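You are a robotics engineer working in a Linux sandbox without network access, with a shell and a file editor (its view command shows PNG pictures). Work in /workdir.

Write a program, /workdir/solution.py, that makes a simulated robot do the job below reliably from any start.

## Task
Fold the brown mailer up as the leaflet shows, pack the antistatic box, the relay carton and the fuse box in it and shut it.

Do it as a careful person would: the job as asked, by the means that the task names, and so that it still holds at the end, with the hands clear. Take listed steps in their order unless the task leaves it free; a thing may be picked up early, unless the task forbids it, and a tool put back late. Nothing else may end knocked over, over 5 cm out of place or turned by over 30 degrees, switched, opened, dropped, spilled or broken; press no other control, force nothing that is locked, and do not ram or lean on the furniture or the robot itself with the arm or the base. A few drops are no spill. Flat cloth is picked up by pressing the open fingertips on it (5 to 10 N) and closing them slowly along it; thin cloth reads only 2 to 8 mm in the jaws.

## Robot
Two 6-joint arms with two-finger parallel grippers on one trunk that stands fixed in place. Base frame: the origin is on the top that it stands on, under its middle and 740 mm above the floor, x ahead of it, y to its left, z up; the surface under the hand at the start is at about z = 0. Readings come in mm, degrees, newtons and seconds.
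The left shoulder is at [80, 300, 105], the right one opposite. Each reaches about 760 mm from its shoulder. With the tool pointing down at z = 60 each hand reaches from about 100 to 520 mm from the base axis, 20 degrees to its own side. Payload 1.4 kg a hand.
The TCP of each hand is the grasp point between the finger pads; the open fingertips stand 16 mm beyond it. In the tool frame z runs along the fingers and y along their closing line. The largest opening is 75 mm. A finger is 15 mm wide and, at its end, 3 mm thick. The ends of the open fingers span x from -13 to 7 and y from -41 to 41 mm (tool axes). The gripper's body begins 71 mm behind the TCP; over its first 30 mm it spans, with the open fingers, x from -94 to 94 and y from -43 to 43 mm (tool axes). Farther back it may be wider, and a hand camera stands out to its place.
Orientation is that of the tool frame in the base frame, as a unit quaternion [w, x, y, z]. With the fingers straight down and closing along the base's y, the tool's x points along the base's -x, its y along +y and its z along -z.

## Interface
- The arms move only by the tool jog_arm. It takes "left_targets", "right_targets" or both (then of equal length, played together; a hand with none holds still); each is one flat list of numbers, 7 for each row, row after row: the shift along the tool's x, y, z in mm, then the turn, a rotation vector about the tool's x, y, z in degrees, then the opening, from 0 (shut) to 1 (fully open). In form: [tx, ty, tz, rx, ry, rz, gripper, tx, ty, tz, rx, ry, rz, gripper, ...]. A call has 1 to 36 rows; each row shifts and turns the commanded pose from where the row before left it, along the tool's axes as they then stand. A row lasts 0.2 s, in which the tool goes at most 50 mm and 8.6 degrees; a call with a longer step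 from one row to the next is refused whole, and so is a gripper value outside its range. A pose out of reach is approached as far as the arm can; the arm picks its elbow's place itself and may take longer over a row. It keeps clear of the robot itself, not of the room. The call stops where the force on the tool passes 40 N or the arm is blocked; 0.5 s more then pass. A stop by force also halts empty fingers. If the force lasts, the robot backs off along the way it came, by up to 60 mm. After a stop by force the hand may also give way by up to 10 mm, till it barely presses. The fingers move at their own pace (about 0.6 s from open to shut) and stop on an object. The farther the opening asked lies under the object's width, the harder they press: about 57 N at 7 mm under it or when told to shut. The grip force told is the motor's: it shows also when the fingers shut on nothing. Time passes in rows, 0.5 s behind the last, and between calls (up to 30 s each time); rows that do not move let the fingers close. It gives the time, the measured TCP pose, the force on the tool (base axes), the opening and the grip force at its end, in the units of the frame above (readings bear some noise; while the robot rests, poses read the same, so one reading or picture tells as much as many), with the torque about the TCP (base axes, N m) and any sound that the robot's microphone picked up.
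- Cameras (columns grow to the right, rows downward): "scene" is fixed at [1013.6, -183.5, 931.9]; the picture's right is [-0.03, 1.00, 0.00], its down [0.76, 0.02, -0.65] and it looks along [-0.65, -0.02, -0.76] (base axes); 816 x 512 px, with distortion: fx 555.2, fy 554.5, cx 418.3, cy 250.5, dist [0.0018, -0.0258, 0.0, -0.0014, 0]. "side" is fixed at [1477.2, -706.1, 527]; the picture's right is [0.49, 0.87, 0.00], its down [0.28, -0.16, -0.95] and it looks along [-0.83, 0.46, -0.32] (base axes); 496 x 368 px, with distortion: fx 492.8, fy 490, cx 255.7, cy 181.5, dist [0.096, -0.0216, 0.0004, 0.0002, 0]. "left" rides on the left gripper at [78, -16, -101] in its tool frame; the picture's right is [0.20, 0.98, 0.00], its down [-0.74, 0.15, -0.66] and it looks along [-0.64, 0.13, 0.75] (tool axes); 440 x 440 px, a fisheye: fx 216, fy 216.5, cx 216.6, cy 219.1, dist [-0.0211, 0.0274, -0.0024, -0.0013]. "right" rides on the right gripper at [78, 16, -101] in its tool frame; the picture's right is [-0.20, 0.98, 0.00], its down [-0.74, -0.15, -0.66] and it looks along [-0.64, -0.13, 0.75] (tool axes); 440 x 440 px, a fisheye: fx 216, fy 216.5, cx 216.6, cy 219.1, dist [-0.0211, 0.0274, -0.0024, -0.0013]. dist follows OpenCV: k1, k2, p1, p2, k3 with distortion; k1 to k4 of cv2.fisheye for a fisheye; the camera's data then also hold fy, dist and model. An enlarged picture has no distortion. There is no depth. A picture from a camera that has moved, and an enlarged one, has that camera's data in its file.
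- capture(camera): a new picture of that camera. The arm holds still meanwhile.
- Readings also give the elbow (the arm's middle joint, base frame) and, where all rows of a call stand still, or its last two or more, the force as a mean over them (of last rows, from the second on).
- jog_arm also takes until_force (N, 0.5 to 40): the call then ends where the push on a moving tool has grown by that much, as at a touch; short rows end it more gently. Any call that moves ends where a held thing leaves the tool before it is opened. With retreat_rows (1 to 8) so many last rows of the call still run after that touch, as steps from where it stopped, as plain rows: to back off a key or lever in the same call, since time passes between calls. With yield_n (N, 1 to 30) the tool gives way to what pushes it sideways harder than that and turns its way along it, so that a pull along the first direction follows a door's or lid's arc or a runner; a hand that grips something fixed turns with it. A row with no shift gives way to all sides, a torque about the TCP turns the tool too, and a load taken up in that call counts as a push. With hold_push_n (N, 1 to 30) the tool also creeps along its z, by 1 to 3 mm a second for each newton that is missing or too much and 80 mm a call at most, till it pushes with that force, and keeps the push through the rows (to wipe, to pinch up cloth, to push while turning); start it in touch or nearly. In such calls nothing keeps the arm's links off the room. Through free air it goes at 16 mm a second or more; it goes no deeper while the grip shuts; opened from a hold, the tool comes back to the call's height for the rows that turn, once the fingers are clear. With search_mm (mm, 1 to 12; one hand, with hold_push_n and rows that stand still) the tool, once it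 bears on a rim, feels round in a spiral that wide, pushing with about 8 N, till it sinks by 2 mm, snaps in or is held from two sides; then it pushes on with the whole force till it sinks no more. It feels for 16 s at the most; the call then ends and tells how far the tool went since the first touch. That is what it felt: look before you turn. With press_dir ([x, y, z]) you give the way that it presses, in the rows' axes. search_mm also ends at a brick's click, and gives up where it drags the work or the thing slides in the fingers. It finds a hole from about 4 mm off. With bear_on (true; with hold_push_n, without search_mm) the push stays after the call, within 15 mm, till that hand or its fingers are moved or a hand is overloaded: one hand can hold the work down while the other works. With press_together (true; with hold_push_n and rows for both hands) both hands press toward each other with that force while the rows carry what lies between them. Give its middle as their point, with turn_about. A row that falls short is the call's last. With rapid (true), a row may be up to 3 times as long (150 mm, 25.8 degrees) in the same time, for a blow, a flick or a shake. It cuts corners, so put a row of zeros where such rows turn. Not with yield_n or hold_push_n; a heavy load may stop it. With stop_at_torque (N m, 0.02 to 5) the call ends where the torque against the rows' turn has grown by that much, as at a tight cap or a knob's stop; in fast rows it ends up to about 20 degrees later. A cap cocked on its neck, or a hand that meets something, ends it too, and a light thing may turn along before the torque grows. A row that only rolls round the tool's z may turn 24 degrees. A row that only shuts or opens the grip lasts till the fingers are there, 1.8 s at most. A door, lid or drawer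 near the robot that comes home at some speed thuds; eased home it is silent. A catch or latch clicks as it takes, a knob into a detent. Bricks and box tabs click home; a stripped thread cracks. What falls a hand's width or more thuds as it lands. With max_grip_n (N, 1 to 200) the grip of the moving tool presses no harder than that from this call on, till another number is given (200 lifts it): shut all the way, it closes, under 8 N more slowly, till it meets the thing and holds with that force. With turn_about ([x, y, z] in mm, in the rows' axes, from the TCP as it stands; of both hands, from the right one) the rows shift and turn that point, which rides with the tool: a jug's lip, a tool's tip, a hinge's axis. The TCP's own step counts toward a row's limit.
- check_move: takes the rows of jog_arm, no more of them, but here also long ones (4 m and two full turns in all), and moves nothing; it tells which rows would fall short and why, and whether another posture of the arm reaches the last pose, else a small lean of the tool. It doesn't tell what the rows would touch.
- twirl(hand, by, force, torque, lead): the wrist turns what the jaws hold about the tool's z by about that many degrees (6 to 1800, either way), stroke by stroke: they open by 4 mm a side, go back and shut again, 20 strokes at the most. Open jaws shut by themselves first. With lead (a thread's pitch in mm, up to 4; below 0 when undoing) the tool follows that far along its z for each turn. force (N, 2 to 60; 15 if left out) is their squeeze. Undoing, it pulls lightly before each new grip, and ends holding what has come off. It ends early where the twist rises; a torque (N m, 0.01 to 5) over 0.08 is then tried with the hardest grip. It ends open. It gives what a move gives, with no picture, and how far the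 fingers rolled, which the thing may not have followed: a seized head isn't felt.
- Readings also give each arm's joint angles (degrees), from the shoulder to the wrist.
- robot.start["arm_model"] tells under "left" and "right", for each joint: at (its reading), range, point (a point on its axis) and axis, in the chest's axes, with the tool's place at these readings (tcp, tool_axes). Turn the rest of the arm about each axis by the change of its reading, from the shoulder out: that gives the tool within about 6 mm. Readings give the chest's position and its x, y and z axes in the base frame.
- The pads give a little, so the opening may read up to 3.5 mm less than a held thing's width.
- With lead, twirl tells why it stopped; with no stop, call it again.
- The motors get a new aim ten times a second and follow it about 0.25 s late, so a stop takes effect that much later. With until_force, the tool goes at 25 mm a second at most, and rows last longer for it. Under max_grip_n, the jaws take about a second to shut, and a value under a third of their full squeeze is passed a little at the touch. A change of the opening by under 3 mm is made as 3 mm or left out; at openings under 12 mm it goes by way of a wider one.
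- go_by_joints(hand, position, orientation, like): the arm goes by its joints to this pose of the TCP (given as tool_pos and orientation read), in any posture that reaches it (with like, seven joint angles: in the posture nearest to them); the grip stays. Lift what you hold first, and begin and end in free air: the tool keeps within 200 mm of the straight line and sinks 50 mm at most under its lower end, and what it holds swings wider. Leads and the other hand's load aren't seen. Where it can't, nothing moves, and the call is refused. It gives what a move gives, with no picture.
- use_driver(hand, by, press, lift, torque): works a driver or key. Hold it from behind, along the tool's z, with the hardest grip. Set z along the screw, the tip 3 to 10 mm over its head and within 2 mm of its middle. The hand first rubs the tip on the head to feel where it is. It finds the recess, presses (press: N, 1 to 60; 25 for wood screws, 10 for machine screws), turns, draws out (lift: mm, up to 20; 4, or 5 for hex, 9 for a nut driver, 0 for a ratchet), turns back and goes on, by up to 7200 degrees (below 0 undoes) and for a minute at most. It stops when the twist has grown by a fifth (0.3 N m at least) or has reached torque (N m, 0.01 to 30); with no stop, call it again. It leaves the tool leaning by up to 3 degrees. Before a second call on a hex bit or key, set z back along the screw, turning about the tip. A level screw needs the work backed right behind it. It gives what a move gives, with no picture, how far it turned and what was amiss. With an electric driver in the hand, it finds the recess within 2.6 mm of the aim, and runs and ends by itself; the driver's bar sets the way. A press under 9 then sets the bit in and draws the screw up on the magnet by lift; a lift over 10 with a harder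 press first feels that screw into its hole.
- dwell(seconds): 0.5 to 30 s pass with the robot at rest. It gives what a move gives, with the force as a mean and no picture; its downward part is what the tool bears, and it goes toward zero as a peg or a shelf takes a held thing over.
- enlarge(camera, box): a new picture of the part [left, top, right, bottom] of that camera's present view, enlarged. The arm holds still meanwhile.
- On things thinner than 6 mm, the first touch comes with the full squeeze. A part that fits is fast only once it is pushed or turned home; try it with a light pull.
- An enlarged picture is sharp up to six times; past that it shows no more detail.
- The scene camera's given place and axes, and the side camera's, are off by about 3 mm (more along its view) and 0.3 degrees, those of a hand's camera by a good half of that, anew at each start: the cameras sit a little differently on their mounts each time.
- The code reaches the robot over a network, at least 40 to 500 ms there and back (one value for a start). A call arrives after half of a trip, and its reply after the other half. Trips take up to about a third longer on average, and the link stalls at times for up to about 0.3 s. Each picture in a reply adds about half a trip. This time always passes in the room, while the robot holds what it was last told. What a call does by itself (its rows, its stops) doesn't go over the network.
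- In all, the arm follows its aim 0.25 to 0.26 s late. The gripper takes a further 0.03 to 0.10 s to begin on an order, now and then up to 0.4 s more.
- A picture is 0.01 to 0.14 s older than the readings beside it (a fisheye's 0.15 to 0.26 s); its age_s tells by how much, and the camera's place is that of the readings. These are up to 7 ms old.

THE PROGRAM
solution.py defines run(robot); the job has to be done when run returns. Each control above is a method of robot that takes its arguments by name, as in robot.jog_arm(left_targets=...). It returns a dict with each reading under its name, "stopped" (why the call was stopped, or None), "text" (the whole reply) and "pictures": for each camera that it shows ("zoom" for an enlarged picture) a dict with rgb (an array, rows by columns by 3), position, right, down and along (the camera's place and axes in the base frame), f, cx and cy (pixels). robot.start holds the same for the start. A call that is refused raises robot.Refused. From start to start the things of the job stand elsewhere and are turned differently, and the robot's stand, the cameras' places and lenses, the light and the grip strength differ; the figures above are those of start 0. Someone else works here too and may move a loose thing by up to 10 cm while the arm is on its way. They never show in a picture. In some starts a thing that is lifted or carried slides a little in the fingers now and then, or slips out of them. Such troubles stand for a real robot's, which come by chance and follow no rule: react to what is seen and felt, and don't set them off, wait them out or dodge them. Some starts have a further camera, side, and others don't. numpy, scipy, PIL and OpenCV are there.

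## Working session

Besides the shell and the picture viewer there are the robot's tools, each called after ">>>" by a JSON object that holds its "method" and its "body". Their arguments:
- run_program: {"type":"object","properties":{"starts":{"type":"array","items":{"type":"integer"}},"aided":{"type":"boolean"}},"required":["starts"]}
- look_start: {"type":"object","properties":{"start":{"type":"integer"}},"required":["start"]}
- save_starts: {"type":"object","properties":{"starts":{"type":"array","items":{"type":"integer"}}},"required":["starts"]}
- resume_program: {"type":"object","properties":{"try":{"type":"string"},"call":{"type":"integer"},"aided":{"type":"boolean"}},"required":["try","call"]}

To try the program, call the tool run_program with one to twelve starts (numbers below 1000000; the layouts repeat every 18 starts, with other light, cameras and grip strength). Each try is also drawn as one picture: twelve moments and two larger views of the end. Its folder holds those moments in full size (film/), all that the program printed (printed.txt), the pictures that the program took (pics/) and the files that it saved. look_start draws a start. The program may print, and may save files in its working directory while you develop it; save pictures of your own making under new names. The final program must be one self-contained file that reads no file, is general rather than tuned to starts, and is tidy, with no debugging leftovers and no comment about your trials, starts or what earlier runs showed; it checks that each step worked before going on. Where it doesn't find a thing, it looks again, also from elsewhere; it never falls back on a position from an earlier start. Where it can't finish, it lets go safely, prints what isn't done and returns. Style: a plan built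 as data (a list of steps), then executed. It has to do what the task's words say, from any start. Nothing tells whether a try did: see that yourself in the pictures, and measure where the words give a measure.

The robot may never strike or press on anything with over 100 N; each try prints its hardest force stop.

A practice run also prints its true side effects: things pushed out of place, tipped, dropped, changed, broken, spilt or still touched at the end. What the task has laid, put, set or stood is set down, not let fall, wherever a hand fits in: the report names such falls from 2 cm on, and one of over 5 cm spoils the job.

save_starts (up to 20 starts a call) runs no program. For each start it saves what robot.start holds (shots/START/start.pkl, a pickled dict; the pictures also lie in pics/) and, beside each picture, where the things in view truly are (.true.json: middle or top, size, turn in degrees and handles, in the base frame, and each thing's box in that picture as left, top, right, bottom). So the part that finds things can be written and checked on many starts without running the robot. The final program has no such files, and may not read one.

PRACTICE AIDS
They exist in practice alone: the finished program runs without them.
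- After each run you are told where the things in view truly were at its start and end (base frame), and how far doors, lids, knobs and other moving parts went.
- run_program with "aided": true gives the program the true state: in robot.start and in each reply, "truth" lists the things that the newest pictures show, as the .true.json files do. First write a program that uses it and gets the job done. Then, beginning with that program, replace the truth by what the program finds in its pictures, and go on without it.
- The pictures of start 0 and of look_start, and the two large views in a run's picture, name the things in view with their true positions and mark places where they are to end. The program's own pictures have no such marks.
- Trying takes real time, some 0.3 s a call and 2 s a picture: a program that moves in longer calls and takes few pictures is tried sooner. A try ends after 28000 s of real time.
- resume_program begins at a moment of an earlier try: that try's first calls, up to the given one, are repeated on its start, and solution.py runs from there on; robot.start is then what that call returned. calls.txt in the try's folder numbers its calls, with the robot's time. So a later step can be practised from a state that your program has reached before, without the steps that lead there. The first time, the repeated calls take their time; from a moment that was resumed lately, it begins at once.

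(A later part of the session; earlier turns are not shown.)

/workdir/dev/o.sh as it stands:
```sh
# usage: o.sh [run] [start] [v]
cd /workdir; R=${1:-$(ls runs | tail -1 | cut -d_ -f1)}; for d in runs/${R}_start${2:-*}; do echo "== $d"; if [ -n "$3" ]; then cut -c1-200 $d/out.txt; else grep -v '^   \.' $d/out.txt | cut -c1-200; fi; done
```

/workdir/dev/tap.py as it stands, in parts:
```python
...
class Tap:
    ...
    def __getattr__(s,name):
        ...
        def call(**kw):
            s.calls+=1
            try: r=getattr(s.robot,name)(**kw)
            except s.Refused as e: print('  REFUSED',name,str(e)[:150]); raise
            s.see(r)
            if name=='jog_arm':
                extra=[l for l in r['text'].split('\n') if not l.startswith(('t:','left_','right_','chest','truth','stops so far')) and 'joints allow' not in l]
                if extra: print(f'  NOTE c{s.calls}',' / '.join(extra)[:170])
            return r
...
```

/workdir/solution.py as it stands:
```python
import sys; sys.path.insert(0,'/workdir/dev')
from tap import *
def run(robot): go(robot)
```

>>> {"method": "run_program", "body": {"starts": [1,3,5,8], "aided": true}}

```text
start 1: the program ran to its end; ended at 255 s after 177 calls; force stops 0; side effects: none; picture: runs/059_start1/film.png
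truly, at the start (base frame, mm): brown mailer middle [274.0, 231.0, 2.0], turned 112.0 degrees; antistatic box middle [121.0, -80.0, 9.0], turned -18.0 degrees; brown mailer inside top [270.0, 230.0, 3.0], turned 112.0 degrees; relay carton middle [329.0, -202.0, 9.0], turned 40.0 degrees; fuse box middle [414.0, -94.0, 9.0], turned 42.0 degrees; brown mailer front wall middle [367.0, 269.0, 2.0], turned to 0.0 degrees (shut 90.0, open 0.0); brown mailer right front ear middle [315.0, 393.0, 2.0], turned to -0.0 degrees (shut 90.0, open 0.0); brown mailer left front ear middle [416.0, 143.0, 2.0], turned to -0.0 degrees (shut 90.0, open 0.0); brown mailer right outer wall middle [221.0, 363.0, 2.0], turned to 0.0 degrees (shut 90.0, open 0.0); brown mailer left outer wall middle [327.0, 99.0, 2.0], turned to 0.0 degrees (shut 90.0, open 0.0); brown mailer right wall top middle [207.0, 398.0, 2.0], turned to 0.0 degrees (shut 90.0, open 0.0); brown mailer left wall top middle [341.0, 64.0, 2.0], turned to 0.0 degrees (shut 90.0, open 0.0); brown mailer back wall middle [180.0, 194.0, 2.0], turned to -0.0 degrees (shut 90.0, open 0.0); brown mailer right inner wall middle [193.0, 432.0, 2.0], turned to 0.0 degrees (shut 90.0, open 0.0); brown mailer right back ear middle [131.0, 319.0, 2.0], turned to 0.0 degrees (shut 90.0, open 0.0); brown mailer left inner wall middle [355.0, 30.0, 2.0], turned to 0.0 degrees (shut 90.0, open 0.0)
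truly, at the end (base frame, mm): brown mailer middle [274.0, 231.0, 2.0], turned 112.0 degrees; antistatic box middle [254.0, -308.0, 9.0], turned 166.0 degrees; brown mailer inside top [270.0, 230.0, 3.0], turned 112.0 degrees; relay carton middle [443.0, -205.0, 9.0], turned 61.0 degrees; fuse box middle [414.0, -94.0, 9.0], turned 42.0 degrees; brown mailer right wall top middle [207.0, 398.0, 2.0], turned to 0.0 degrees (shut 90.0, open 0.0); brown mailer right front ear middle [315.0, 393.0, 2.0], turned to -0.0 degrees (shut 90.0, open 0.0); brown mailer right outer wall middle [221.0, 363.0, 2.0], turned to 0.0 degrees (shut 90.0, open 0.0); brown mailer right inner wall middle [193.0, 432.0, 2.0], turned to 0.0 degrees (shut 90.0, open 0.0); brown mailer right back ear middle [131.0, 319.0, 2.0], turned to 0.0 degrees (shut 90.0, open 0.0); brown mailer front wall middle [367.0, 269.0, 2.0], turned to 0.0 degrees (shut 90.0, open 0.0); brown mailer left inner wall middle [355.0, 30.0, 2.0], turned to 0.0 degrees (shut 90.0, open 0.0); brown mailer back wall middle [180.0, 194.0, 2.0], turned to -0.0 degrees (shut 90.0, open 0.0); brown mailer left wall top middle [341.0, 64.0, 2.0], turned to 0.0 degrees (shut 90.0, open 0.0); brown mailer right lid wing middle [42.0, 270.0, 2.0], turned to 0.0 degrees (shut 90.0, open 0.0); brown mailer left outer wall middle [327.0, 99.0, 2.0], turned to 0.0 degrees (shut 90.0, open 0.0)
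truly, parts that move: brown mailer front wall turns from 90 (shut) to 0 (open) degrees: 0 at the start, 0 to 0 on the way, 0 at the end; brown mailer right front ear turns from 90 (shut) to 0 (open) degrees: -0 at the start, -0 to -0 on the way, -0 at the end; brown mailer left front ear turns from 90 (shut) to 0 (open) degrees: -0 at the start, -0 to -0 on the way, -0 at the end; brown mailer right outer wall turns from 90 (shut) to 0 (open) degrees: 0 at the start, 0 to 0 on the way, 0 at the end; brown mailer left outer wall turns from 90 (shut) to 0 (open) degrees: 0 at the start, 0 to 0 on the way, 0 at the end; brown mailer right wall top turns from 90 (shut) to 0 (open) degrees: 0 at the start, 0 to 0 on the way, 0 at the end; brown mailer left wall top turns from 90 (shut) to 0 (open) degrees: 0 at the start, 0 to 0 on the way, 0 at the end; brown mailer back wall turns from 90 (shut) to 0 (open) degrees: -0 at the start, -0 to -0 on the way, -0 at the end

start 3: the program ran to its end; ended at 489 s after 235 calls; force stops 0; side effects: none; picture: runs/059_start3/film.png
truly, at the start (base frame, mm): brown mailer middle [266.0, 218.0, 2.0], turned 19.0 degrees; antistatic box middle [388.0, -221.0, 9.0], turned 47.0 degrees; brown mailer inside top [264.0, 222.0, 3.0], turned 19.0 degrees; relay carton middle [248.0, -111.0, 9.0], turned -56.0 degrees; fuse box middle [347.0, -53.0, 9.0], turned -115.0 degrees; brown mailer right outer wall middle [400.0, 265.0, 2.0], turned to 0.0 degrees (shut 90.0, open 0.0); brown mailer right wall top middle [435.0, 278.0, 2.0], turned to 0.0 degrees (shut 90.0, open 0.0); brown mailer right inner wall middle [470.0, 290.0, 2.0], turned to 0.0 degrees (shut 90.0, open 0.0); brown mailer right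 back ear middle [360.0, 356.0, 2.0], turned to 0.0 degrees (shut 90.0, open 0.0); brown mailer right front ear middle [426.0, 169.0, 2.0], turned to -0.0 degrees (shut 90.0, open 0.0); brown mailer back wall middle [232.0, 313.0, 2.0], turned to -0.0 degrees (shut 90.0, open 0.0); brown mailer right lid wing middle [314.0, 448.0, 2.0], turned to 0.0 degrees (shut 90.0, open 0.0); brown mailer front wall middle [299.0, 123.0, 2.0], turned to 0.0 degrees (shut 90.0, open 0.0); brown mailer lid middle [199.0, 406.0, 2.0], turned to 0.0 degrees (shut 90.0, open 0.0); brown mailer left back ear middle [105.0, 267.0, 2.0], turned to 0.0 degrees (shut 90.0, open 0.0); brown mailer left outer wall middle [131.0, 171.0, 2.0], turned to 0.0 degrees (shut 90.0, open 0.0)
truly, at the end (base frame, mm): brown mailer middle [309.0, 34.0, 2.0], turned 86.0 degrees; antistatic box middle [242.0, -312.0, 9.0], turned 44.0 degrees; brown mailer inside top [305.0, 34.0, 3.0], turned 86.0 degrees; relay carton middle [312.0, -342.0, 9.0], turned 29.0 degrees; fuse box middle [397.0, -339.0, 9.0], turned 163.0 degrees; brown mailer right lid wing middle [210.0, 163.0, 128.0], turned to 0.1 degrees (shut 90.0, open 0.0); brown mailer left lid wing middle [197.0, -81.0, 129.0], turned to 7.0 degrees (shut 90.0, open 0.0); brown mailer right inner wall middle [323.0, 250.0, 2.0], turned to 0.1 degrees (shut 90.0, open 0.0); brown mailer right wall top middle [320.0, 214.0, 2.0], turned to -0.1 degrees (shut 90.0, open 0.0); brown mailer left inner wall middle [295.0, -182.0, 2.0], turned to 0.1 degrees (shut 90.0, open 0.0); brown mailer left wall top middle [297.0, -145.0, 2.0], turned to -0.1 degrees (shut 90.0, open 0.0); brown mailer right outer wall middle [318.0, 176.0, 2.0], turned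 to 0.1 degrees (shut 90.0, open 0.0); brown mailer left outer wall middle [300.0, -108.0, 2.0], turned to 0.0 degrees (shut 90.0, open 0.0); brown mailer right back ear middle [231.0, 170.0, 31.0], turned to -30.6 degrees (shut 90.0, open 0.0); brown mailer left back ear middle [214.0, -91.0, 31.0], turned to -28.9 degrees (shut 90.0, open 0.0); brown mailer right front ear middle [417.0, 162.0, 2.0], turned to 0.9 degrees (shut 90.0, open 0.0)
truly, parts that move: brown mailer right outer wall turns from 90 (shut) to 0 (open) degrees: 0 at the start, -4 to 3 on the way, 0.1 at the end; brown mailer right wall top turns from 90 (shut) to 0 (open) degrees: 0 at the start, -0.4 to 12.2 on the way, -0.1 at the end; brown mailer right inner wall turns from 90 (shut) to 0 (open) degrees: 0 at the start, 0 to 6.1 on the way, 0.1 at the end; brown mailer right back ear turns from 90 (shut) to 0 (open) degrees: 0 at the start, -61 to 1.3 on the way, -30.6 at the end; brown mailer right front ear turns from 90 (shut) to 0 (open) degrees: -0 at the start, -0 to 2.6 on the way, 0.9 at the end; brown mailer back wall turns from 90 (shut) to 0 (open) degrees: -0 at the start, -0.1 to 80.7 on the way, 80.7 at the end; brown mailer right lid wing turns from 90 (shut) to 0 (open) degrees: 0 at the start, 0 to 0.1 on the way, 0.1 at the end; brown mailer front wall turns from 90 (shut) to 0 (open) degrees: 0 at the start, -0.1 to 0.1 on the way, 0 at the end

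start 5: the program ran to its end; ended at 598 s after 367 calls; force stops 0; side effects: none; picture: runs/059_start5/film.png
truly, at the start (base frame, mm): brown mailer middle [239.0, -148.0, 2.0], turned 167.0 degrees; antistatic box middle [491.0, -236.0, 11.0], turned -125.0 degrees; brown mailer inside top [238.0, -152.0, 3.0], turned 167.0 degrees; relay carton middle [601.0, -319.0, 9.0], turned 104.0 degrees; fuse box middle [456.0, -353.0, 9.0], turned -32.0 degrees; brown mailer left back ear middle [349.0, -274.0, 2.0], turned to 0.0 degrees (shut 90.0, open 0.0); brown mailer left wall top middle [415.0, -187.0, 2.0], turned to -0.0 degrees (shut 90.0, open 0.0); brown mailer left inner wall middle [451.0, -195.0, 2.0], turned to -0.0 degrees (shut 90.0, open 0.0); brown mailer left lid wing middle [315.0, -370.0, 2.0], turned to 0.0 degrees (shut 90.0, open 0.0); brown mailer left outer wall middle [378.0, -179.0, 2.0], turned to -0.0 degrees (shut 90.0, open 0.0); brown mailer back wall middle [217.0, -246.0, 2.0], turned to 0.0 degrees (shut 90.0, open 0.0); brown mailer lid middle [195.0, -342.0, 2.0], turned to -0.0 degrees (shut 90.0, open 0.0); brown mailer left front ear middle [393.0, -81.0, 2.0], turned to -0.0 degrees (shut 90.0, open 0.0); brown mailer tuck flap middle [174.0, -435.0, 2.0], turned to -0.0 degrees (shut 90.0, open 0.0); brown mailer front wall middle [261.0, -50.0, 2.0], turned to -0.0 degrees (shut 90.0, open 0.0); brown mailer right back ear middle [86.0, -215.0, 2.0], turned to 0.0 degrees (shut 90.0, open 0.0)
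truly, at the end (base frame, mm): brown mailer middle [503.0, 180.0, -642.0], turned 150.0 degrees; antistatic box middle [151.0, -625.0, 9.0], turned 150.0 degrees; brown mailer inside top [505.0, 183.0, -640.0], turned 150.0 degrees; relay carton middle [219.0, -569.0, 9.0], turned 164.0 degrees; fuse box middle [140.0, -532.0, 9.0], turned -45.0 degrees
truly, parts that move: brown mailer left back ear turns from 90 (shut) to 0 (open) degrees: 0 at the start, -50.4 to 1.4 on the way, -23.6 at the end; brown mailer left wall top turns from 90 (shut) to 0 (open) degrees: -0 at the start, -0.2 to 12.5 on the way, 0.4 at the end; brown mailer left inner wall turns from 90 (shut) to 0 (open) degrees: -0 at the start, -0 to 2.9 on the way, 0.1 at the end; brown mailer left lid wing turns from 90 (shut) to 0 (open) degrees: 0 at the start, 0 to 0.1 on the way, 0.1 at the end; brown mailer left outer wall turns from 90 (shut) to 0 (open) degrees: -0 at the start, -3.8 to 3.1 on the way, 0.2 at the end; brown mailer back wall turns from 90 (shut) to 0 (open) degrees: 0 at the start, -0.1 to 87.7 on the way, 78.5 at the end; brown mailer lid turns from 90 (shut) to 0 (open) degrees: -0 at the start, -35.6 to 14.5 on the way, -13.3 at the end; brown mailer left front ear turns from 90 (shut) to 0 (open) degrees: -0 at the start, -78.4 to 3 on the way, -41.6 at the end

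start 8: the program ran to its end; ended at 182 s after 137 calls; force stops 0; side effects: none; picture: runs/059_start8/film.png
truly, at the start (base frame, mm): brown mailer middle [223.0, 63.0, 2.0], turned 151.0 degrees; antistatic box middle [576.0, -244.0, 9.0], turned 97.0 degrees; brown mailer inside top [221.0, 60.0, 3.0], turned 151.0 degrees; relay carton middle [347.0, -275.0, 9.0], turned 178.0 degrees; fuse box middle [465.0, -422.0, 9.0], turned 119.0 degrees; brown mailer front wall middle [271.0, 151.0, 2.0], turned to 0.0 degrees (shut 90.0, open 0.0); brown mailer left lid wing middle [233.0, -172.0, 2.0], turned to 0.0 degrees (shut 90.0, open 0.0); brown mailer left front ear middle [389.0, 85.0, 2.0], turned to -0.0 degrees (shut 90.0, open 0.0); brown mailer left back ear middle [293.0, -89.0, 2.0], turned to 0.0 degrees (shut 90.0, open 0.0); brown mailer right front ear middle [153.0, 215.0, 2.0], turned to -0.0 degrees (shut 90.0, open 0.0); brown mailer left inner wall middle [412.0, -42.0, 2.0], turned to 0.0 degrees (shut 90.0, open 0.0); brown mailer left wall top middle [380.0, -24.0, 2.0], turned to 0.0 degrees (shut 90.0, open 0.0); brown mailer left outer wall middle [347.0, -6.0, 2.0], turned to 0.0 degrees (shut 90.0, open 0.0); brown mailer lid middle [126.0, -112.0, 2.0], turned to -0.0 degrees (shut 90.0, open 0.0); brown mailer tuck flap middle [80.0, -195.0, 2.0], turned to -0.0 degrees (shut 90.0, open 0.0); brown mailer right outer wall middle [98.0, 132.0, 2.0], turned to 0.0 degrees (shut 90.0, open 0.0)
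truly, at the end (base frame, mm): brown mailer middle [223.0, 63.0, 2.0], turned 151.0 degrees; antistatic box middle [576.0, -244.0, 9.0], turned 97.0 degrees; brown mailer inside top [221.0, 60.0, 3.0], turned 151.0 degrees; relay carton middle [130.0, -620.0, 9.0], turned 151.0 degrees; fuse box middle [465.0, -422.0, 9.0], turned 119.0 degrees; brown mailer right front ear middle [153.0, 215.0, 2.0], turned to -0.0 degrees (shut 90.0, open 0.0); brown mailer front wall middle [271.0, 151.0, 2.0], turned to 0.0 degrees (shut 90.0, open 0.0); brown mailer right outer wall middle [98.0, 132.0, 2.0], turned to 0.0 degrees (shut 90.0, open 0.0); brown mailer right wall top middle [65.0, 150.0, 2.0], turned to 0.0 degrees (shut 90.0, open 0.0); brown mailer right inner wall middle [33.0, 168.0, 2.0], turned to 0.0 degrees (shut 90.0, open 0.0); brown mailer left front ear middle [389.0, 85.0, 2.0], turned to -0.0 degrees (shut 90.0, open 0.0)
truly, parts that move: brown mailer front wall turns from 90 (shut) to 0 (open) degrees: 0 at the start, 0 to 0 on the way, 0 at the end; brown mailer left lid wing turns from 90 (shut) to 0 (open) degrees: 0 at the start, 0 to 0 on the way, 0 at the end; brown mailer left front ear turns from 90 (shut) to 0 (open) degrees: -0 at the start, -0 to -0 on the way, -0 at the end; brown mailer left back ear turns from 90 (shut) to 0 (open) degrees: 0 at the start, 0 to 0 on the way, 0 at the end; brown mailer right front ear turns from 90 (shut) to 0 (open) degrees: -0 at the start, -0 to -0 on the way, -0 at the end; brown mailer left inner wall turns from 90 (shut) to 0 (open) degrees: 0 at the start, 0 to 0 on the way, 0 at the end; brown mailer left wall top turns from 90 (shut) to 0 (open) degrees: 0 at the start, 0 to 0 on the way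, 0 at the end; brown mailer left outer wall turns from 90 (shut) to 0 (open) degrees: 0 at the start, 0 to 0 on the way, 0 at the end
```

```bash
cd /workdir; sh dev/o.sh | grep -v '^  spot' | cut -c1-150
```

```text
== runs/059_start1
 calib 11 sightings le ri sc le ri sc le ri sc sc si  rms 0.47 L [-0.3 -0.2  0.2 -5.3  0.8  1.8] R [ 0.6 -0.1 -0.2 -4.7  2.   2.9] M-true (-4.1,-16.9,
#0 set the things aside c15 t=13
FAILED set the things aside
== runs/059_start3
 calib 11 sightings le ri sc le ri sc le ri sc sc si  rms 0.66 L [-0.   0.3 -0.3  0.5 -2.3 -0.4] R [ 0.7 -0.6  0.5 -3.7 -0.5  0.8] M-true (3.5,-1.2,1.
#0 set the things aside c15 t=16
#1 slide the blank in front of the robot c64 t=117
 look5 t=143 M=(328,76,55) moved(2.7,60.5,-26.9)
 look6 t=165 M=(386,69,79) moved(3.8,3.0,-2.9)
#2 measure it there c88 t=165
 calib 28 sightings le ri sc le ri sc le ri sc sc si le ri sc le ri sc le ri sc le ri sc le ri sc sc si  rms 0.92 L [-1.4  0.5 -0.2  0.7 -2.5 -1.5] R 
#3 pry up a lid wing c110 t=191
 look8 t=236 M=(381,73,82) moved(0.6,2.2,2.0) W-=29
#4 raise the back wall c123 t=236
 look9 t=308 M=(383,65,83) moved(-7.5,-3.4,1.0) B=66 L=-2 BE+=-10 BE-=-13 W-=8
 look10 t=367 M=(379,65,81) moved(-0.6,4.0,-2.0) B=75 L=-18 BE+=-34 BE-=-29 W-=7
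#5 draw the mailer near c178 t=367
 look11 t=388 M=(308,38,88) moved(6.0,-18.3,-2.3)
 look12 t=408 M=(295,34,90) moved(1.7,-5.4,-0.3)
#6 pry up the front wall c198 t=408
 look13 t=435 M=(301,35,89) moved(1.2,-6.0,-1.0) F=0
 look14 t=460 M=(308,36,89) moved(1.4,-6.9,-0.0) F=0
 look15 t=486 M=(314,37,88) moved(1.3,-5.9,-1.0) F=0
FAILED pry up the front wall
== runs/059_start5
 calib 11 sightings le ri sc le ri sc le ri sc sc si  rms 0.44 L [-0.7  0.3  0.3  0.  -1.1 -3.4] R [-0.3  0.1 -0.2  0.1 -1.4  1.1] M-true (0.8,-1.7,0.
#0 set the things aside c15 t=13
#1 slide the blank in front of the robot c93 t=135
 look6 t=156 M=(353,-56,116) moved(14.2,33.2,18.3)
 look7 t=173 M=(381,-69,100) moved(-3.4,7.3,2.3)
#2 measure it there c117 t=173
 calib 28 sightings le ri sc le ri sc le ri sc sc si le ri sc le ri sc le ri sc le ri sc le ri sc sc si  rms 0.49 L [-0.6  0.6 -0.1  0.3 -1.4 -3.7] R 
#3 pry up a lid wing c139 t=191
 look9 t=230 M=(376,-72,98) moved(0.5,3.0,-2.0) W+=29
#4 raise the back wall c152 t=230
 look10 t=293 M=(379,-64,97) moved(7.5,-4.1,-1.0) B=66 L=-2 BE+=-12 W+=6 BE-=-9
 look11 t=347 M=(373,-59,99) moved(5.7,5.3,2.0) B=71 L=-14 BE+=-26 W+=7 BE-=-26
#5 draw the mailer near c210 t=347
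 look12 t=364 M=(304,-35,94) moved(-3.0,-13.6,3.6)
 look13 t=380 M=(296,-33,92) moved(-1.0,-5.7,1.6)
#6 pry up the front wall c230 t=380
 look14 t=409 M=(299,-33,92) moved(-0.1,-3.0,0.0) F=9
#7 raise the front wall c245 t=409
 look15 t=456 M=(296,-34,91) moved(-0.9,3.0,-1.0) F=92 FE+=-42 FE-=-42
#8 push the mailer out c275 t=456
 look16 t=475 M=(355,-36,90) moved(-1.4,3.4,-0.4)
#9 fold a back ear in c287 t=475
 look17 t=506 M=(355,-37,90) moved(-1.0,0.0,0.0) BE+=74
#10 fold a front ear in c306 t=506
 look18 t=535 M=(355,-37,90) moved(0.0,0.0,0.0) FE+=70
#11 pry up a side panel c324 t=535
  NOTE c329 heard: thud
 look19 t=556 M=(502,179,150) moved(218.0,-146.0,60.0) I+=0 tilt 135
 look20 t=578 M=(502,179,150) moved(0.0,0.0,0.0) I+=0 tilt 135
 look21 t=598 M=(502,179,150) moved(0.0,0.0,0.0) I+=0 tilt 135
FAILED pry up a side panel
== runs/059_start8
 calib 11 sightings le ri sc le ri sc le ri sc sc si  rms 0.5 L [ 0.3 -0.3  0.6 -2.1  2.1  0.9] R [-0.2  0.2 -0.6  0.1 -1.1 -0.1] M-true (0.3,-3.7,-0.
#0 set the things aside c15 t=14
set the things aside: the relay carton is not in the fingers
  NOTE c66 the right forearm leant on something, up to 31 N / stopped in row 4 (right hand): the arm was blocked (forearm on something outside); the c
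set the things aside: the arm stopped: stopped in row 4 (right hand): the arm was blocked (forearm on something outside); the commanded pose is now th
  NOTE c72 the right forearm leant on something, up to 6 N
  NOTE c74 the right forearm leant on something, up to 8 N
  NOTE c75 the right forearm leant on something, up to 12 N / stopped in row 2 (right hand): the arm was blocked (forearm on something outside); the c
set the things aside: the arm stopped: stopped in row 2 (right hand): the arm was blocked (forearm on something outside); the commanded pose is now th
  NOTE c81 the right forearm leant on something, up to 10 N
  NOTE c84 the right forearm leant on something, up to 45 N / stopped in row 4 (right hand): the arm was blocked (forearm on something outside); the c
set the things aside: the arm stopped: stopped in row 4 (right hand): the arm was blocked (forearm on something outside); the commanded pose is now th
  NOTE c90 the right forearm leant on something, up to 10 N
  NOTE c91 the right forearm leant on something, up to 4 N
  NOTE c93 the right forearm leant on something, up to 55 N / hardest press of base, trunk or arm so far: 54 N / stopped in row 4 (right hand): the ar
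set the things aside: the arm stopped: stopped in row 4 (right hand): the arm was blocked (forearm on something outside); the commanded pose is now th
  NOTE c94 hardest press of base, trunk or arm so far: 54 N
  NOTE c95 hardest press of base, trunk or arm so far: 54 N
  NOTE c96 hardest press of base, trunk or arm so far: 54 N
  NOTE c97 hardest press of base, trunk or arm so far: 54 N
  NOTE c98 hardest press of base, trunk or arm so far: 54 N
  NOTE c99 the right forearm leant on something, up to 10 N / hardest press of base, trunk or arm so far: 54 N
  NOTE c100 hardest press of base, trunk or arm so far: 54 N
  NOTE c101 hardest press of base, trunk or arm so far: 54 N
  NOTE c102 the right forearm leant on something, up to 46 N / hardest press of base, trunk or arm so far: 54 N / stopped in row 5 (right hand): the a
set the things aside: the arm stopped: stopped in row 5 (right hand): the arm was blocked (forearm on something outside); the commanded pose is now th
  NOTE c103 hardest press of base, trunk or arm so far: 54 N
  NOTE c104 hardest press of base, trunk or arm so far: 54 N
  NOTE c105 hardest press of base, trunk or arm so far: 54 N
  NOTE c106 hardest press of base, trunk or arm so far: 54 N
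  NOTE c107 hardest press of base, trunk or arm so far: 54 N
  NOTE c108 the right forearm leant on something, up to 10 N / hardest press of base, trunk or arm so far: 54 N
  NOTE c109 the right forearm leant on something, up to 5 N / hardest press of base, trunk or arm so far: 54 N
  NOTE c110 hardest press of base, trunk or arm so far: 54 N
  NOTE c111 the right forearm leant on something, up to 15 N / hardest press of base, trunk or arm so far: 54 N / stopped in row 2 (right hand): the a
set the things aside: the arm stopped: stopped in row 2 (right hand): the arm was blocked; the commanded pose is now the measured one
  NOTE c112 hardest press of base, trunk or arm so far: 54 N
  NOTE c113 hardest press of base, trunk or arm so far: 54 N
  NOTE c114 hardest press of base, trunk or arm so far: 54 N
  NOTE c115 hardest press of base, trunk or arm so far: 54 N
  NOTE c116 hardest press of base, trunk or arm so far: 54 N
  NOTE c117 hardest press of base, trunk or arm so far: 54 N
  NOTE c118 hardest press of base, trunk or arm so far: 54 N
  NOTE c119 hardest press of base, trunk or arm so far: 54 N
  NOTE c120 the right forearm leant on something, up to 12 N / hardest press of base, trunk or arm so far: 54 N / stopped in row 3 (right hand): the a
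set the things aside: the arm stopped: stopped in row 3 (right hand): the arm was blocked (forearm on something outside); the commanded pose is now th
  NOTE c121 hardest press of base, trunk or arm so far: 54 N
  NOTE c122 hardest press of base, trunk or arm so far: 54 N
  NOTE c123 hardest press of base, trunk or arm so far: 54 N
  NOTE c124 hardest press of base, trunk or arm so far: 54 N
  NOTE c125 hardest press of base, trunk or arm so far: 54 N
  NOTE c126 hardest press of base, trunk or arm so far: 54 N
  NOTE c127 the right forearm leant on something, up to 4 N / hardest press of base, trunk or arm so far: 54 N
  NOTE c128 the right forearm leant on something, up to 4 N / hardest press of base, trunk or arm so far: 54 N
  NOTE c129 the right forearm leant on something, up to 26 N / hardest press of base, trunk or arm so far: 54 N / stopped in row 5 (right hand): the a
set the things aside: the arm stopped: stopped in row 5 (right hand): the arm was blocked (hand on something outside); the commanded pose is now the m
  NOTE c130 hardest press of base, trunk or arm so far: 54 N
  NOTE c131 the right forearm leant on something, up to 4 N / hardest press of base, trunk or arm so far: 54 N
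  NOTE c132 hardest press of base, trunk or arm so far: 54 N
  NOTE c133 hardest press of base, trunk or arm so far: 54 N
  NOTE c134 hardest press of base, trunk or arm so far: 54 N
  NOTE c135 hardest press of base, trunk or arm so far: 54 N
  NOTE c136 the right forearm leant on something, up to 4 N / hardest press of base, trunk or arm so far: 54 N
  NOTE c137 the right forearm leant on something, up to 4 N / hardest press of base, trunk or arm so far: 54 N
FAILED set the things aside
```

```bash
cd /workdir; cat > dev/o.sh <<'E'
# usage: o.sh [run] [start] [v]
cd /workdir; R=${1:-$(ls runs | tail -1 | cut -d_ -f1)}; for d in runs/${R}_start${2:-*}; do echo "== $d"; if [ -n "$3" ]; then cut -c1-200 $d/out.txt; else grep -v '^   \.\|^  spot\|^ calib\|NOTE c[0-9]* hardest' $d/out.txt | awk '/^#/{n=0} /NOTE|stopped/{n++; if(n>5) next} {print}' | cut -c1-130; fi; done
E
sed -i "s/'truth','stops so far'))/'truth','stops so far','hardest press'))/" dev/tap.py
grep '^  spot' runs/059_start1/out.txt; grep -A14 '^#0' runs/059_start8/out.txt | cut -c1-100;  grep -A42 '^#4' runs/059_start5/out.txt | cut -c1-150 | grep -v 'roll [14]'; grep -A12 '^#11' runs/059_start5/out.txt | cut -c1-150;  grep -A6 '^#6' runs/059_start3/out.txt | cut -c1-150
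```

```text
  spot antis left 11 121,-80,9,-18,0 (-0.1,1.6,-1.3)
  spot relay left 11 329,-202,9,40,0 (0.7,-2.2,2.9)
  spot fuse  left 11 414,-94,9,42,0 (1.3,2.3,-0.1)
  spot antis right 1 121,-80,9,-18,0 (5.9,-0.6,-0.5)
  spot relay right 1 329,-202,9,40,0 (4.7,-5.2,-0.2)
  spot relay right 1 444,-205,9,61,0 (2.7,-7.4,-0.7)
  spot relay right 1 442,-205,9,61,0 (3.0,-6.2,-0.6)
  spot relay right 1 444,-205,9,61,0 (2.7,-6.4,-0.6)
  spot relay right 1 443,-205,9,61,0 (3.8,-6.8,-0.5)
  spot relay right 1 443,-205,9,61,0 (3.3,-6.1,-0.5)
  spot relay right 1 441,-206,9,61,0 (3.8,-6.5,-0.5)
  spot relay right 1 443,-205,9,61,0 (3.4,-6.4,-0.3)
  spot relay right 1 441,-206,9,61,0 (3.8,-6.5,-0.7)
#0 set the things aside c15 t=14
  spot relay right 1 347,-275,9,178,0 (10.9,-2.8,-1.2)
set the things aside: the relay carton is not in the fingers
  spot relay False 357,-276,-3
  spot relay right 3 391,-313,9,175,0 (10.4,-4.5,-0.6)
  spot relay right 1 391,-313,9,175,0 (9.8,-2.2,-0.9)
  NOTE c66 the right forearm leant on something, up to 31 N / stopped in row 4 (right hand): the arm
set the things aside: the arm stopped: stopped in row 4 (right hand): the arm was blocked (forearm o
  NOTE c72 the right forearm leant on something, up to 6 N
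  NOTE c74 the right forearm leant on something, up to 8 N
  NOTE c75 the right forearm leant on something, up to 12 N / stopped in row 2 (right hand): the arm
set the things aside: the arm stopped: stopped in row 2 (right hand): the arm was blocked (forearm o
  NOTE c81 the right forearm leant on something, up to 10 N
  NOTE c84 the right forearm leant on something, up to 45 N / stopped in row 4 (right hand): the arm
set the things aside: the arm stopped: stopped in row 4 (right hand): the arm was blocked (forearm o
#4 raise the back wall c152 t=230
   . pinch c161 l(108,198,26) e(-5,-0,2) o2.1 g52 W+=54 (-0.1,-1.0,-0.0)
   . roll 90 c163 l(124,69,140) e(0,4,7) o2.1 g52 B=28 L=14 W+=6 (1.6,-10.3,-3.0)
   . press c166 l(123,-67,43) e(1,-6,8) o2.3 g52 BE-=-31 B=28 L=14 BE+=-31 W+=-22 (3.0,-7.5,-2.0)
   . back 120 10 c168 l(129,-15,120) e(5,-8,9) o2.1 g52 BE-=-14 B=28 L=14 BE+=-14 W+=-6 (9.9,-8.5,-2.0)
   . back 100 0 c169 l(129,38,141) e(5,-6,9) o2.1 g52 BE-=-14 B=28 L=6 BE+=-14 W+=-2 (9.9,-8.5,-2.0)
   . back 90 -20 c170 l(127,92,136) e(4,10,4) o2.1 g52 BE-=-10 B=28 BE+=-14 W+=17 (8.4,-5.2,-1.0)
   . back 90 -40 c171 l(125,116,128) e(4,17,2) o2.1 g52 BE-=-5 B=63 L=-8 BE+=-14 W+=25 (8.5,-4.2,-1.0)
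   . back 90 -60 c172 l(122,141,115) e(4,28,-2) o2.1 g52 B=51 L=-15 BE+=-14 W+=40 (7.4,-5.1,-1.0)
   . back 85 -30 c173 l(126,114,129) e(4,12,2) o2.1 g52 BE-=-5 B=63 L=-5 BE+=-14 W+=21 (7.5,-4.1,-1.0)
 look10 t=293 M=(379,-64,97) moved(7.5,-4.1,-1.0) B=66 L=-2 BE+=-12 W+=6 BE-=-9
   . pinch c190 l(123,118,123) e(-1,-1,0) o2.1 g52  (0.0,0.0,-0.0)
   . roll 90 c191 l(123,64,135) e(-1,-1,1) o2.1 g51 L=1 (0.0,0.0,-0.0)
   . press c194 l(122,-65,40) e(0,-4,4) o2.3 g52 BE-=-50 L=1 BE+=-50 W+=-23 (-0.6,-5.0,-1.0)
   . back 120 10 c196 l(126,-10,119) e(2,-3,9) o2.1 g52 BE-=-27 L=1 BE+=-27 W+=-2 (8.1,0.0,-0.0)
   . back 100 0 c197 l(127,40,138) e(3,-3,7) o2.1 g52 BE-=-27 BE+=-27 W+=2 (8.1,0.0,-0.0)
   . back 90 -20 c198 l(126,89,135) e(3,7,3) o2.1 g52 BE-=-27 L=-9 BE+=-27 W+=18 (7.3,2.1,1.0)
   . back 90 -40 c199 l(123,115,131) e(1,16,5) o2.1 g51 BE-=-28 B=74 L=-18 BE+=-27 W+=27 (6.4,3.2,1.0)
   . back 90 -60 c200 l(119,134,121) e(2,20,5) o2.1 g52 BE-=-28 t-=4 O-=-4 B=71 L=-36 BE+=-27 W+=41 (6.4,3.2,2.0)
   . back 85 -30 c201 l(123,111,128) e(1,9,1) o2.1 g52 BE-=-26 B=71 L=-22 BE+=-26 W+=23 (5.7,5.3,2.0)
 look11 t=347 M=(373,-59,99) moved(5.7,5.3,2.0) B=71 L=-14 BE+=-26 W+=7 BE-=-26
#5 draw the mailer near c210 t=347
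   . slide [145   0   3] [-145    0    3] [-4.3  2.   0. ] [-12.2  -0.2   0. ] z [np.float64(2.0), np.float64(3.0)] c213  (31.4,57.8,-4.0)
   . slide [145   0   3] [-145    0    3] [ 1.1 -0.1  0. ] [ 0.6 -2.1  0. ] z [np.float64(2.0), np.float64(3.0)] c214  (33.7,65.5,-5.0)
 look12 t=364 M=(304,-35,94) moved(-3.0,-13.6,3.6)
   . slide [210   0   3] [-210    0    3] [ 0.1 -1.5  0. ] [-7.6 -0.3  0. ] z [np.float64(2.0), np.float64(3.0)] c223  (2.4,5.8,-2.0)
   . slide [210   0   3] [-210    0    3] [ 0.4 -1.7  0. ] [-0.9 -0.5  0. ] z [np.float64(2.0), np.float64(3.0)] c224  (2.6,7.8,-2.0)
 look13 t=380 M=(296,-33,92) moved(-1.0,-5.7,1.6)
#6 pry up the front wall c230 t=380
   . pry down c235 r(60,-106,-1) e(0,1,-2) o74.1 g0 F60.6,-142.6,-3.1/60.1,-68.6,1.0 B=79 (0.0,0.0,0.0)
   . pry shut c236 r(60,-109,-2) e(0,-2,-2) o60.9 g11 F60.5,-139.6,-2.9/60.1,-78.8,-0.1 B=79 (-0.1,-3.0,0.0)
   . pry 10 c237 r(59,-108,7) e(-1,1,-1) o60.9 g10 F59.4,-137.7,12.4/59.1,-77.6,2.5 B=79 F=12 (-0.1,-3.0,0.0)
   . pry 30 c238 r(59,-102,19) e(-1,3,0) o60.7 g11 F59.1,-128.5,33.9/58.6,-75.4,4.5 B=79 F=31 (-0.1,-3.0,0.0)
 look14 t=409 M=(299,-33,92) moved(-0.1,-3.0,0.0) F=9
#7 raise the front wall c245 t=409
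   . front 15 c254 r(28,-131,15) e(-0,-0,-4) o0.0 g40 F=19 (0.0,0.0,0.0)
   . front 25 c255 r(27,-130,20) e(-1,-4,-10) o0.0 g40 F=22 (0.0,0.0,0.0)
   . front 30 c256 r(28,-129,23) e(-0,-5,-12) o0.0 g39 F=25 (0.0,0.0,0.0)
#11 pry up a side panel c324 t=535
  NOTE c329 heard: thud
   . pry down c329 l(241,-31,-45) e(17,4,-46) o74.5 g0 F278.0,-31.7,-43.9/203.6,-30.9,-46.2 W+=0 (153.0,-172.0,41.0)
   . pry shut c330 l(239,-31,-47) e(16,4,-48) o50.6 g0 F264.3,-31.5,-46.5/213.7,-31.1,-47.6 W+=0 (218.0,-146.0,60.0)
   . pry 10 c331 l(242,-35,-23) e(4,-4,-31) o50.6 g0 F267.0,-34.7,-18.6/217.3,-34.8,-28.1 W+=0 (218.0,-146.0,60.0)
   . pry 40 c332 l(210,-45,-28) e(-22,-14,-48) o50.6 g0 F231.5,-42.9,-14.4/189.5,-47.0,-42.2 W+=0 (218.0,-146.0,60.0)
 look19 t=556 M=(502,179,150) moved(218.0,-146.0,60.0) I+=0 tilt 135
   . pry down c343 l(251,-31,-25) e(28,4,-26) o74.5 g0 F288.6,-31.0,-22.2/214.4,-30.3,-28.0  (0.0,0.0,0.0)
   . pry shut c344 l(252,-31,-27) e(29,4,-27) o52.5 g0 F278.4,-31.1,-24.3/226.1,-30.7,-28.7  (0.0,0.0,0.0)
   . pry 10 c345 l(257,-34,-7) e(5,-3,-15) o52.5 g0 F282.7,-33.9,-1.7/231.4,-34.0,-12.9  (0.0,0.0,0.0)
   . pry 40 c346 l(217,-45,-16) e(-30,-14,-36) o52.5 g0 F239.5,-43.1,-3.0/194.1,-46.9,-29.2  (0.0,0.0,0.0)
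 look20 t=578 M=(502,179,150) moved(0.0,0.0,0.0) I+=0 tilt 135
   . pry down c357 l(250,-32,-30) e(26,3,-31) o74.5 g0 F286.9,-32.7,-26.9/212.6,-32.1,-32.7  (0.0,0.0,0.0)
#6 pry up the front wall c198 t=408
   . pry down c201 l(59,-106,-3) e(-1,1,-4) o74.5 g0 F59.1,-143.7,-5.4/58.6,-69.3,-1.4 B=80 (0.0,0.0,-0.0)
   . pry shut c202 l(59,-110,-4) e(-1,-3,-5) o52.8 g8 F58.8,-136.1,-5.2/58.6,-83.3,-2.7 B=80 (1.2,-7.0,-1.0)
   . pry 10 c203 l(57,-108,4) e(-2,1,-4) o50.9 g0 F57.1,-133.2,8.6/56.9,-83.0,0.1 B=80 (1.2,-7.0,-1.0)
   . pry 30 c204 l(56,-103,14) e(-2,3,-3) o50.5 g0 F56.3,-125.0,25.8/55.9,-80.9,1.3 B=80 (1.2,-7.0,-1.0)
 look13 t=435 M=(301,35,89) moved(1.2,-6.0,-1.0) F=0
   . pry down c213 l(60,-106,-3) e(0,1,-4) o74.1 g0 F60.8,-143.5,-5.2/60.1,-69.5,-1.2  (0.0,0.0,-0.0)
```

View /workdir/runs/059_start8/film.png

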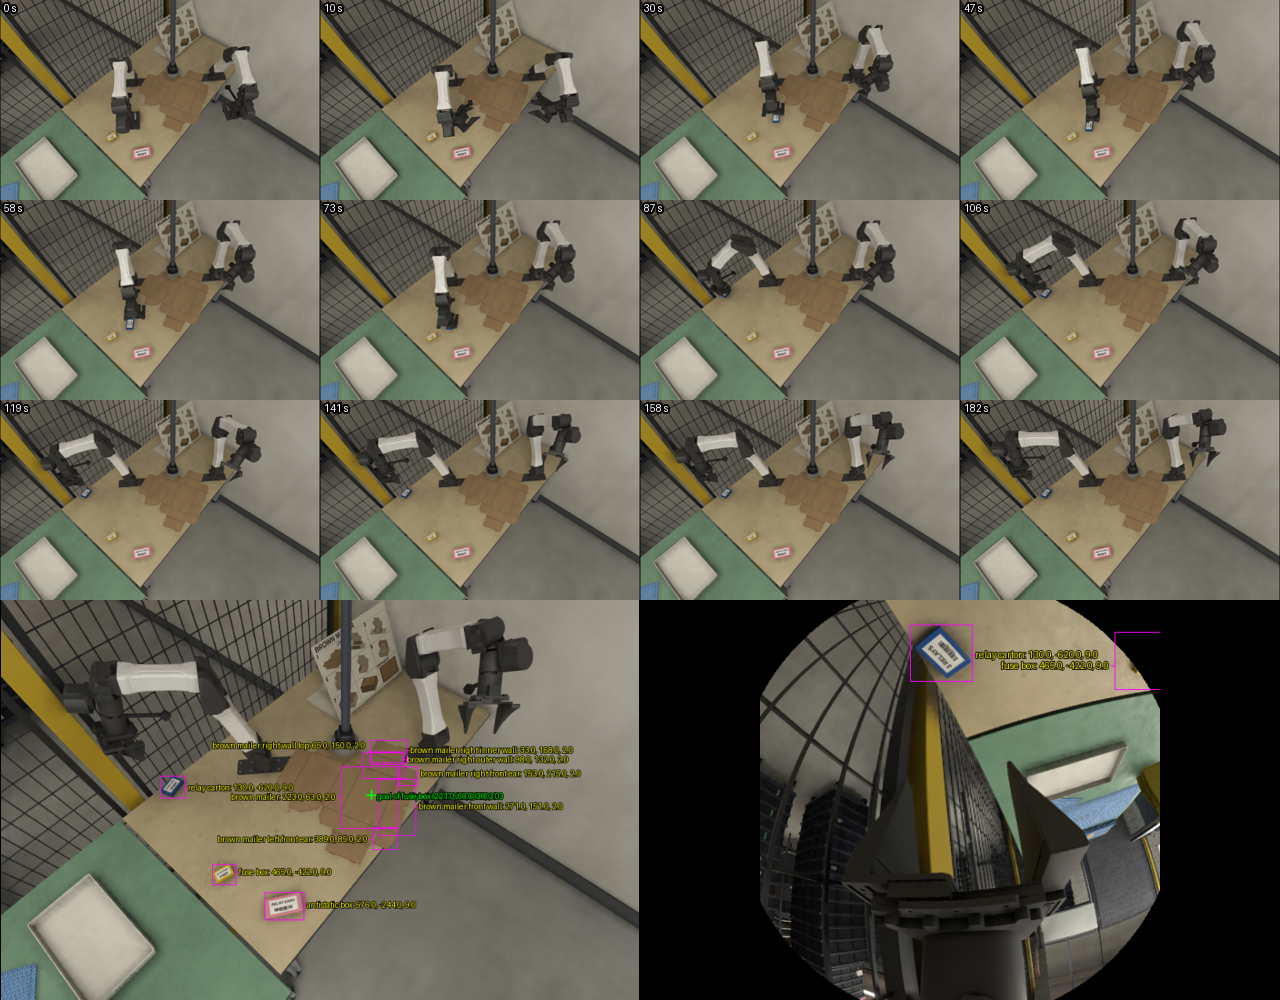

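```bash
cd /workdir; for r in 016 017 018; do echo "== $r"; sed -n '1,60p' runs/${r}_start0/solution.py | grep -v '^import\|^from\|^$' | cut -c1-220 | tail -14; done; tail -22 runs/018_start0/out.txt | cut -c1-170; cat dev/t6.py
```

```text
== 016
def run(robot):
    out=open('out.txt','w'); sys.stdout=out
    g=True_(robot,OFF0); g.M=place(386,-69,99); g.grip={'left':0,'right':0}
    allang(g)
    for i in range(4):
        g.go(left=pose([0,0,-12])@g.aim['left'],v=40); g.tell(f'down {i}','left'); allang(g)
    g.save(); out.close()
== 017
def run(robot):
    out=open('out.txt','w'); sys.stdout=out
    g=True_(robot,OFF0)
    def G(w,th,lid=0,d=140): return g.M@frame('wing+',{'back':th,'wing+':w,'lid':lid})@pose((d,200,1.5),axes((-1,0,0),(0,-1,0)))
    for i in range(3):
        g.go(left=pose([0,0,-12])@g.aim['left'],v=40); g.tell(f'down {i}','left')
    allang(g)
    g.go(left=pose([0,0,70])@g.aim['left'],v=60); g.tell('up','left'); g.sync('left')
    for th,lid,w in((120,10,-5),(100,0,0),(90,-20,15),(90,-40,25),(90,-60,40),(85,-30,20)):
        g.tgo(left=G(w,th,lid),v=80,w=30); g.tell(f'roll {th} {lid} {w}','left'); allang(g)
    g.tgo(left=(None,0.5),still=3); g.tgo(left=g.true('left')@pose((0,0,-70))); allang(g)
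    letgo(g,'right'); allang(g)
    g.save(); out.close()
== 018
def run(robot):
    out=open('out.txt','w'); sys.stdout=out
    g=True_(robot,OFF0); g.M=place(386,-69,99)
    def G(w,th,lid=0,d=140): return g.M@frame('wing+',{'back':th,'wing+':w,'lid':lid})@pose((d,200,1.5),axes((-1,0,0),(0,-1,0)))
    for i in range(3):
        g.go(left=g.aim['left'],still=4); g.tell(f'wait {i}','left')
    g.go(left=pose([0,0,110])@g.aim['left'],v=80); g.tell('up','left'); g.sync('left')
    for th,lid,w in((120,10,-5),(100,0,0),(90,-20,15),(90,-40,25),(90,-60,40),(85,-30,20)):
        g.tgo(left=G(w,th,lid),v=80,w=30); g.tell(f'roll {th} {lid} {w}','left'); allang(g)
    g.tgo(left=(None,0.5),still=3); g.tgo(left=g.true('left')@pose((0,0,-60))); allang(g)
    letgo(g,'right'); allang(g)
    g.save(); out.close()
restored (87.0, (426.9, 71.0, 46.2)) now 87.0 [426.7  71.3  46.3]
wait 0 t=88.6 | l tip=[118.3 -60.1  34.5] lag=[ -0.6   5.1 -21.2] F=[ 0.7 -4.8 20.5] o=2.4 | RLW=-12 LWT=2 LBE=-56 LFE=1 RBE=-56 box=[386.0, -69.0, 2.0] 99.0 tilt 0
wait 1 t=90.2 | l tip=[118.2 -61.   30.2] lag=[ -0.5   5.9 -17. ] F=[ 0.1 -5.1 18.2] o=2.4 | RLW=-12 LWT=2 LBE=-74 LFE=1 RBE=-74 box=[386.0, -69.0, 2.0] 99.0 tilt 0
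wait 2 t=91.8 | l tip=[118.2 -61.   29.9] lag=[ -0.5   5.9 -16.7] F=[ 0.4 -4.5 17.8] o=2.4 | RLW=-12 LWT=2 LBE=-76 LFE=1 RBE=-76 box=[385.0, -69.0, 2.0] 99.0 tilt 0
up t=93.8 | l tip=[116.3 -50.   56.3] lag=[ 2.1 -6.4 64.4] F=[ 0.9 -0.  -1.6] o=2.0 | RLW=-23 LWT=2 LOW=1 LBE=-53 LFE=1 RBE=-53 box=[382.0, -70.0, 4.0] 100.0 tilt 1
roll 120 10 -5 t=96.0 | l tip=[121.1 -12.9 115.6] lag=[ 2.7  5.7 -4.8] F=[-3.  -1.3 -0.2] o=2.0 | RLW=-6 LWT=2 LOW=1 LBE=-39 LFE=1 RBE=-39 L=13 box=[390.0, -66.0, 3.0] 98
  ALL L=13 LBE=-39 LFE=1 LIW=0 LLW=0 LOW=1 LWT=2 RBE=-39 RLW=-6 ROW=0 RWT=0 =[390.0, -66.0, 3.0] 98.0 tilt 1
roll 100 0 0 t=98.1 | l tip=[121.3  42.5 138.6] lag=[ 2.6  1.  -7.2] F=[-2.1  1.1 -1.8] o=2.0 | RLW=-1 LWT=2 LOW=1 LFE=1 RBE=-39 LBE=-39 L=7 box=[391.0, -65.0, 4.0] 97.0 
  ALL L=7 LBE=-39 LFE=1 LIW=0 LLW=0 LOW=1 LWT=2 RBE=-39 RLW=-1 ROW=0 RWT=0 =[391.0, -65.0, 4.0] 97.0 tilt 2
roll 90 -20 15 t=100.1 | l tip=[122.7  85.6 137.6] lag=[ 0.4 -3.4 -5.5] F=[-1.5 -3.  -1.3] o=2.0 | RLW=14 LWT=3 LOW=-2 LFE=1 RBE=-39 LBE=-40 L=-10 TF=-15 box=[391.0, -65.
  ALL L=-10 LBE=-40 LFE=1 LIW=0 LOW=-2 LWT=3 RBE=-39 RLW=14 ROW=0 RWT=0 TF=-15 =[391.0, -65.0, 7.0] 97.0 tilt 1
roll 90 -40 25 t=101.9 | l tip=[123.  109.9 132.3] lag=[ -1.4 -10.4  -6. ] F=[ 0.5  2.7 -1.6] o=2.0 | RLW=23 LWT=7 LOW=-6 LFE=1 RBE=-39 LBE=-40 L=-19 TF=-15 BW=71 box=[39
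  ALL BW=71 L=-19 LBE=-40 LFE=1 LIW=0 LOW=-6 LWT=7 RBE=-39 RLW=23 ROW=0 TF=-15 =[391.0, -65.0, 12.0] 97.0 tilt 1
roll 90 -60 40 t=103.8 | l tip=[119.6 130.1 122.4] lag=[ -1.8 -16.1  -5.4] F=[ 2.4  2.4 -1.1] o=2.0 | RLW=38 LWT=8 LOW=-7 LFE=1 RBE=-39 LBE=-40 L=-37 TF=-15 BW=69 box=[38
  ALL BW=69 L=-37 LBE=-40 LFE=1 LIW=0 LOW=-7 LWT=8 RBE=-39 RLW=38 ROW=0 TF=-15 =[389.0, -67.0, 12.0] 98.0 tilt 1
roll 85 -30 20 t=106.0 | l tip=[120.9 107.8 131.5] lag=[ 1.5 -5.9 -4.5] F=[-4.   0.  -1.7] o=2.0 | RLW=20 LWT=4 LOW=-3 LFE=1 RBE=-39 LBE=-38 L=-23 TF=-15 BW=77 box=[387.0
  ALL BW=77 L=-23 LBE=-38 LFE=1 LIW=0 LOW=-3 LWT=4 RBE=-39 RLW=20 ROW=0 TF=-15 =[387.0, -67.0, 7.0] 98.0 tilt 1
  ALL LBE=-38 LFE=1 LIW=0 LLW=0 LOW=0 LWT=2 RBE=-39 RIW=0 RLW=6 ROW=0 RWT=0 =[387.0, -67.0, 2.0] 98.0 tilt 0
  ALL LBE=-38 LFE=1 LIW=0 LLW=0 LOW=0 LWT=1 RBE=-39 RIW=0 RLW=6 ROW=0 RWT=0 =[388.0, -70.0, 2.0] 98.0 tilt 0
from sim import *
ims=[]
K=int(sys.argv[1])
for n in range(K*9,K*9+9):
    t0=time.time(); log=[]
    for name in('set_aside','draw_near','slide'):
        def wrapf(f,name=name):
            def g(s,x):
                r=f(s,x); log.append(name[:4]+':'+(x.name[0] if name!='slide' else str(s.stage))+('-' if r is False else '')); return r
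            return g
        setattr(Sim,name,wrapf(getattr(Job,name)))
    JOB.find_blank=FB; j=Sim(n,False); j.survey(); JOB.find_blank=lambda v:(None,0); P=make_plan(j); it0=[i.outline() for i in j.items]; M0=j.M; room=j.room(None)
    try: carry_out(j,P[0]); carry_out(j,P[1]); ok='ok'
    except Failed as e: ok='FAIL '+str(e)
    if ok=='ok':
        fin=[i.T for i in j.items]; j.M=j.places[2]; j.stage=2; j.packing=True
        for st in P[2:]:
            if st.name.startswith('pack'): j.report=True; carry_out(j,st)
            elif j.report: break
            else: j.angles.update({c:u for c,(_,u,_) in st.creases.items()}); j.look()
        for i,T in zip(j.items,fin): i.T=T
    print(n,ok,j.near.name,' '.join(log),f'{time.time()-t0:.0f}s')
    im=cv2.cvtColor(((room>0)*120+60).astype(np.uint8),cv2.COLOR_GRAY2BGR); px=lambda P:[np.round((P[:,:2]-CORNER)[:,::-1]/CELL).astype(np.int32)]
    cv2.polylines(im,px(apply(M0,lifted(BLANK))),True,(0,140,255))
    for o,i in zip(it0,j.items): cv2.polylines(im,px(o),True,(255,255,255)); cv2.fillPoly(im,px(i.outline()),(0,0,255))
    im=im[80:285,60:350].copy(); cv2.putText(im,str(n),(3,14),0,0.5,(0,255,255),1); ims.append(im)
cv2.imwrite(f'/workdir/out/p{K}.png',np.vstack([np.hstack(ims[i:i+3]) for i in range(0,9,3)]))
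```

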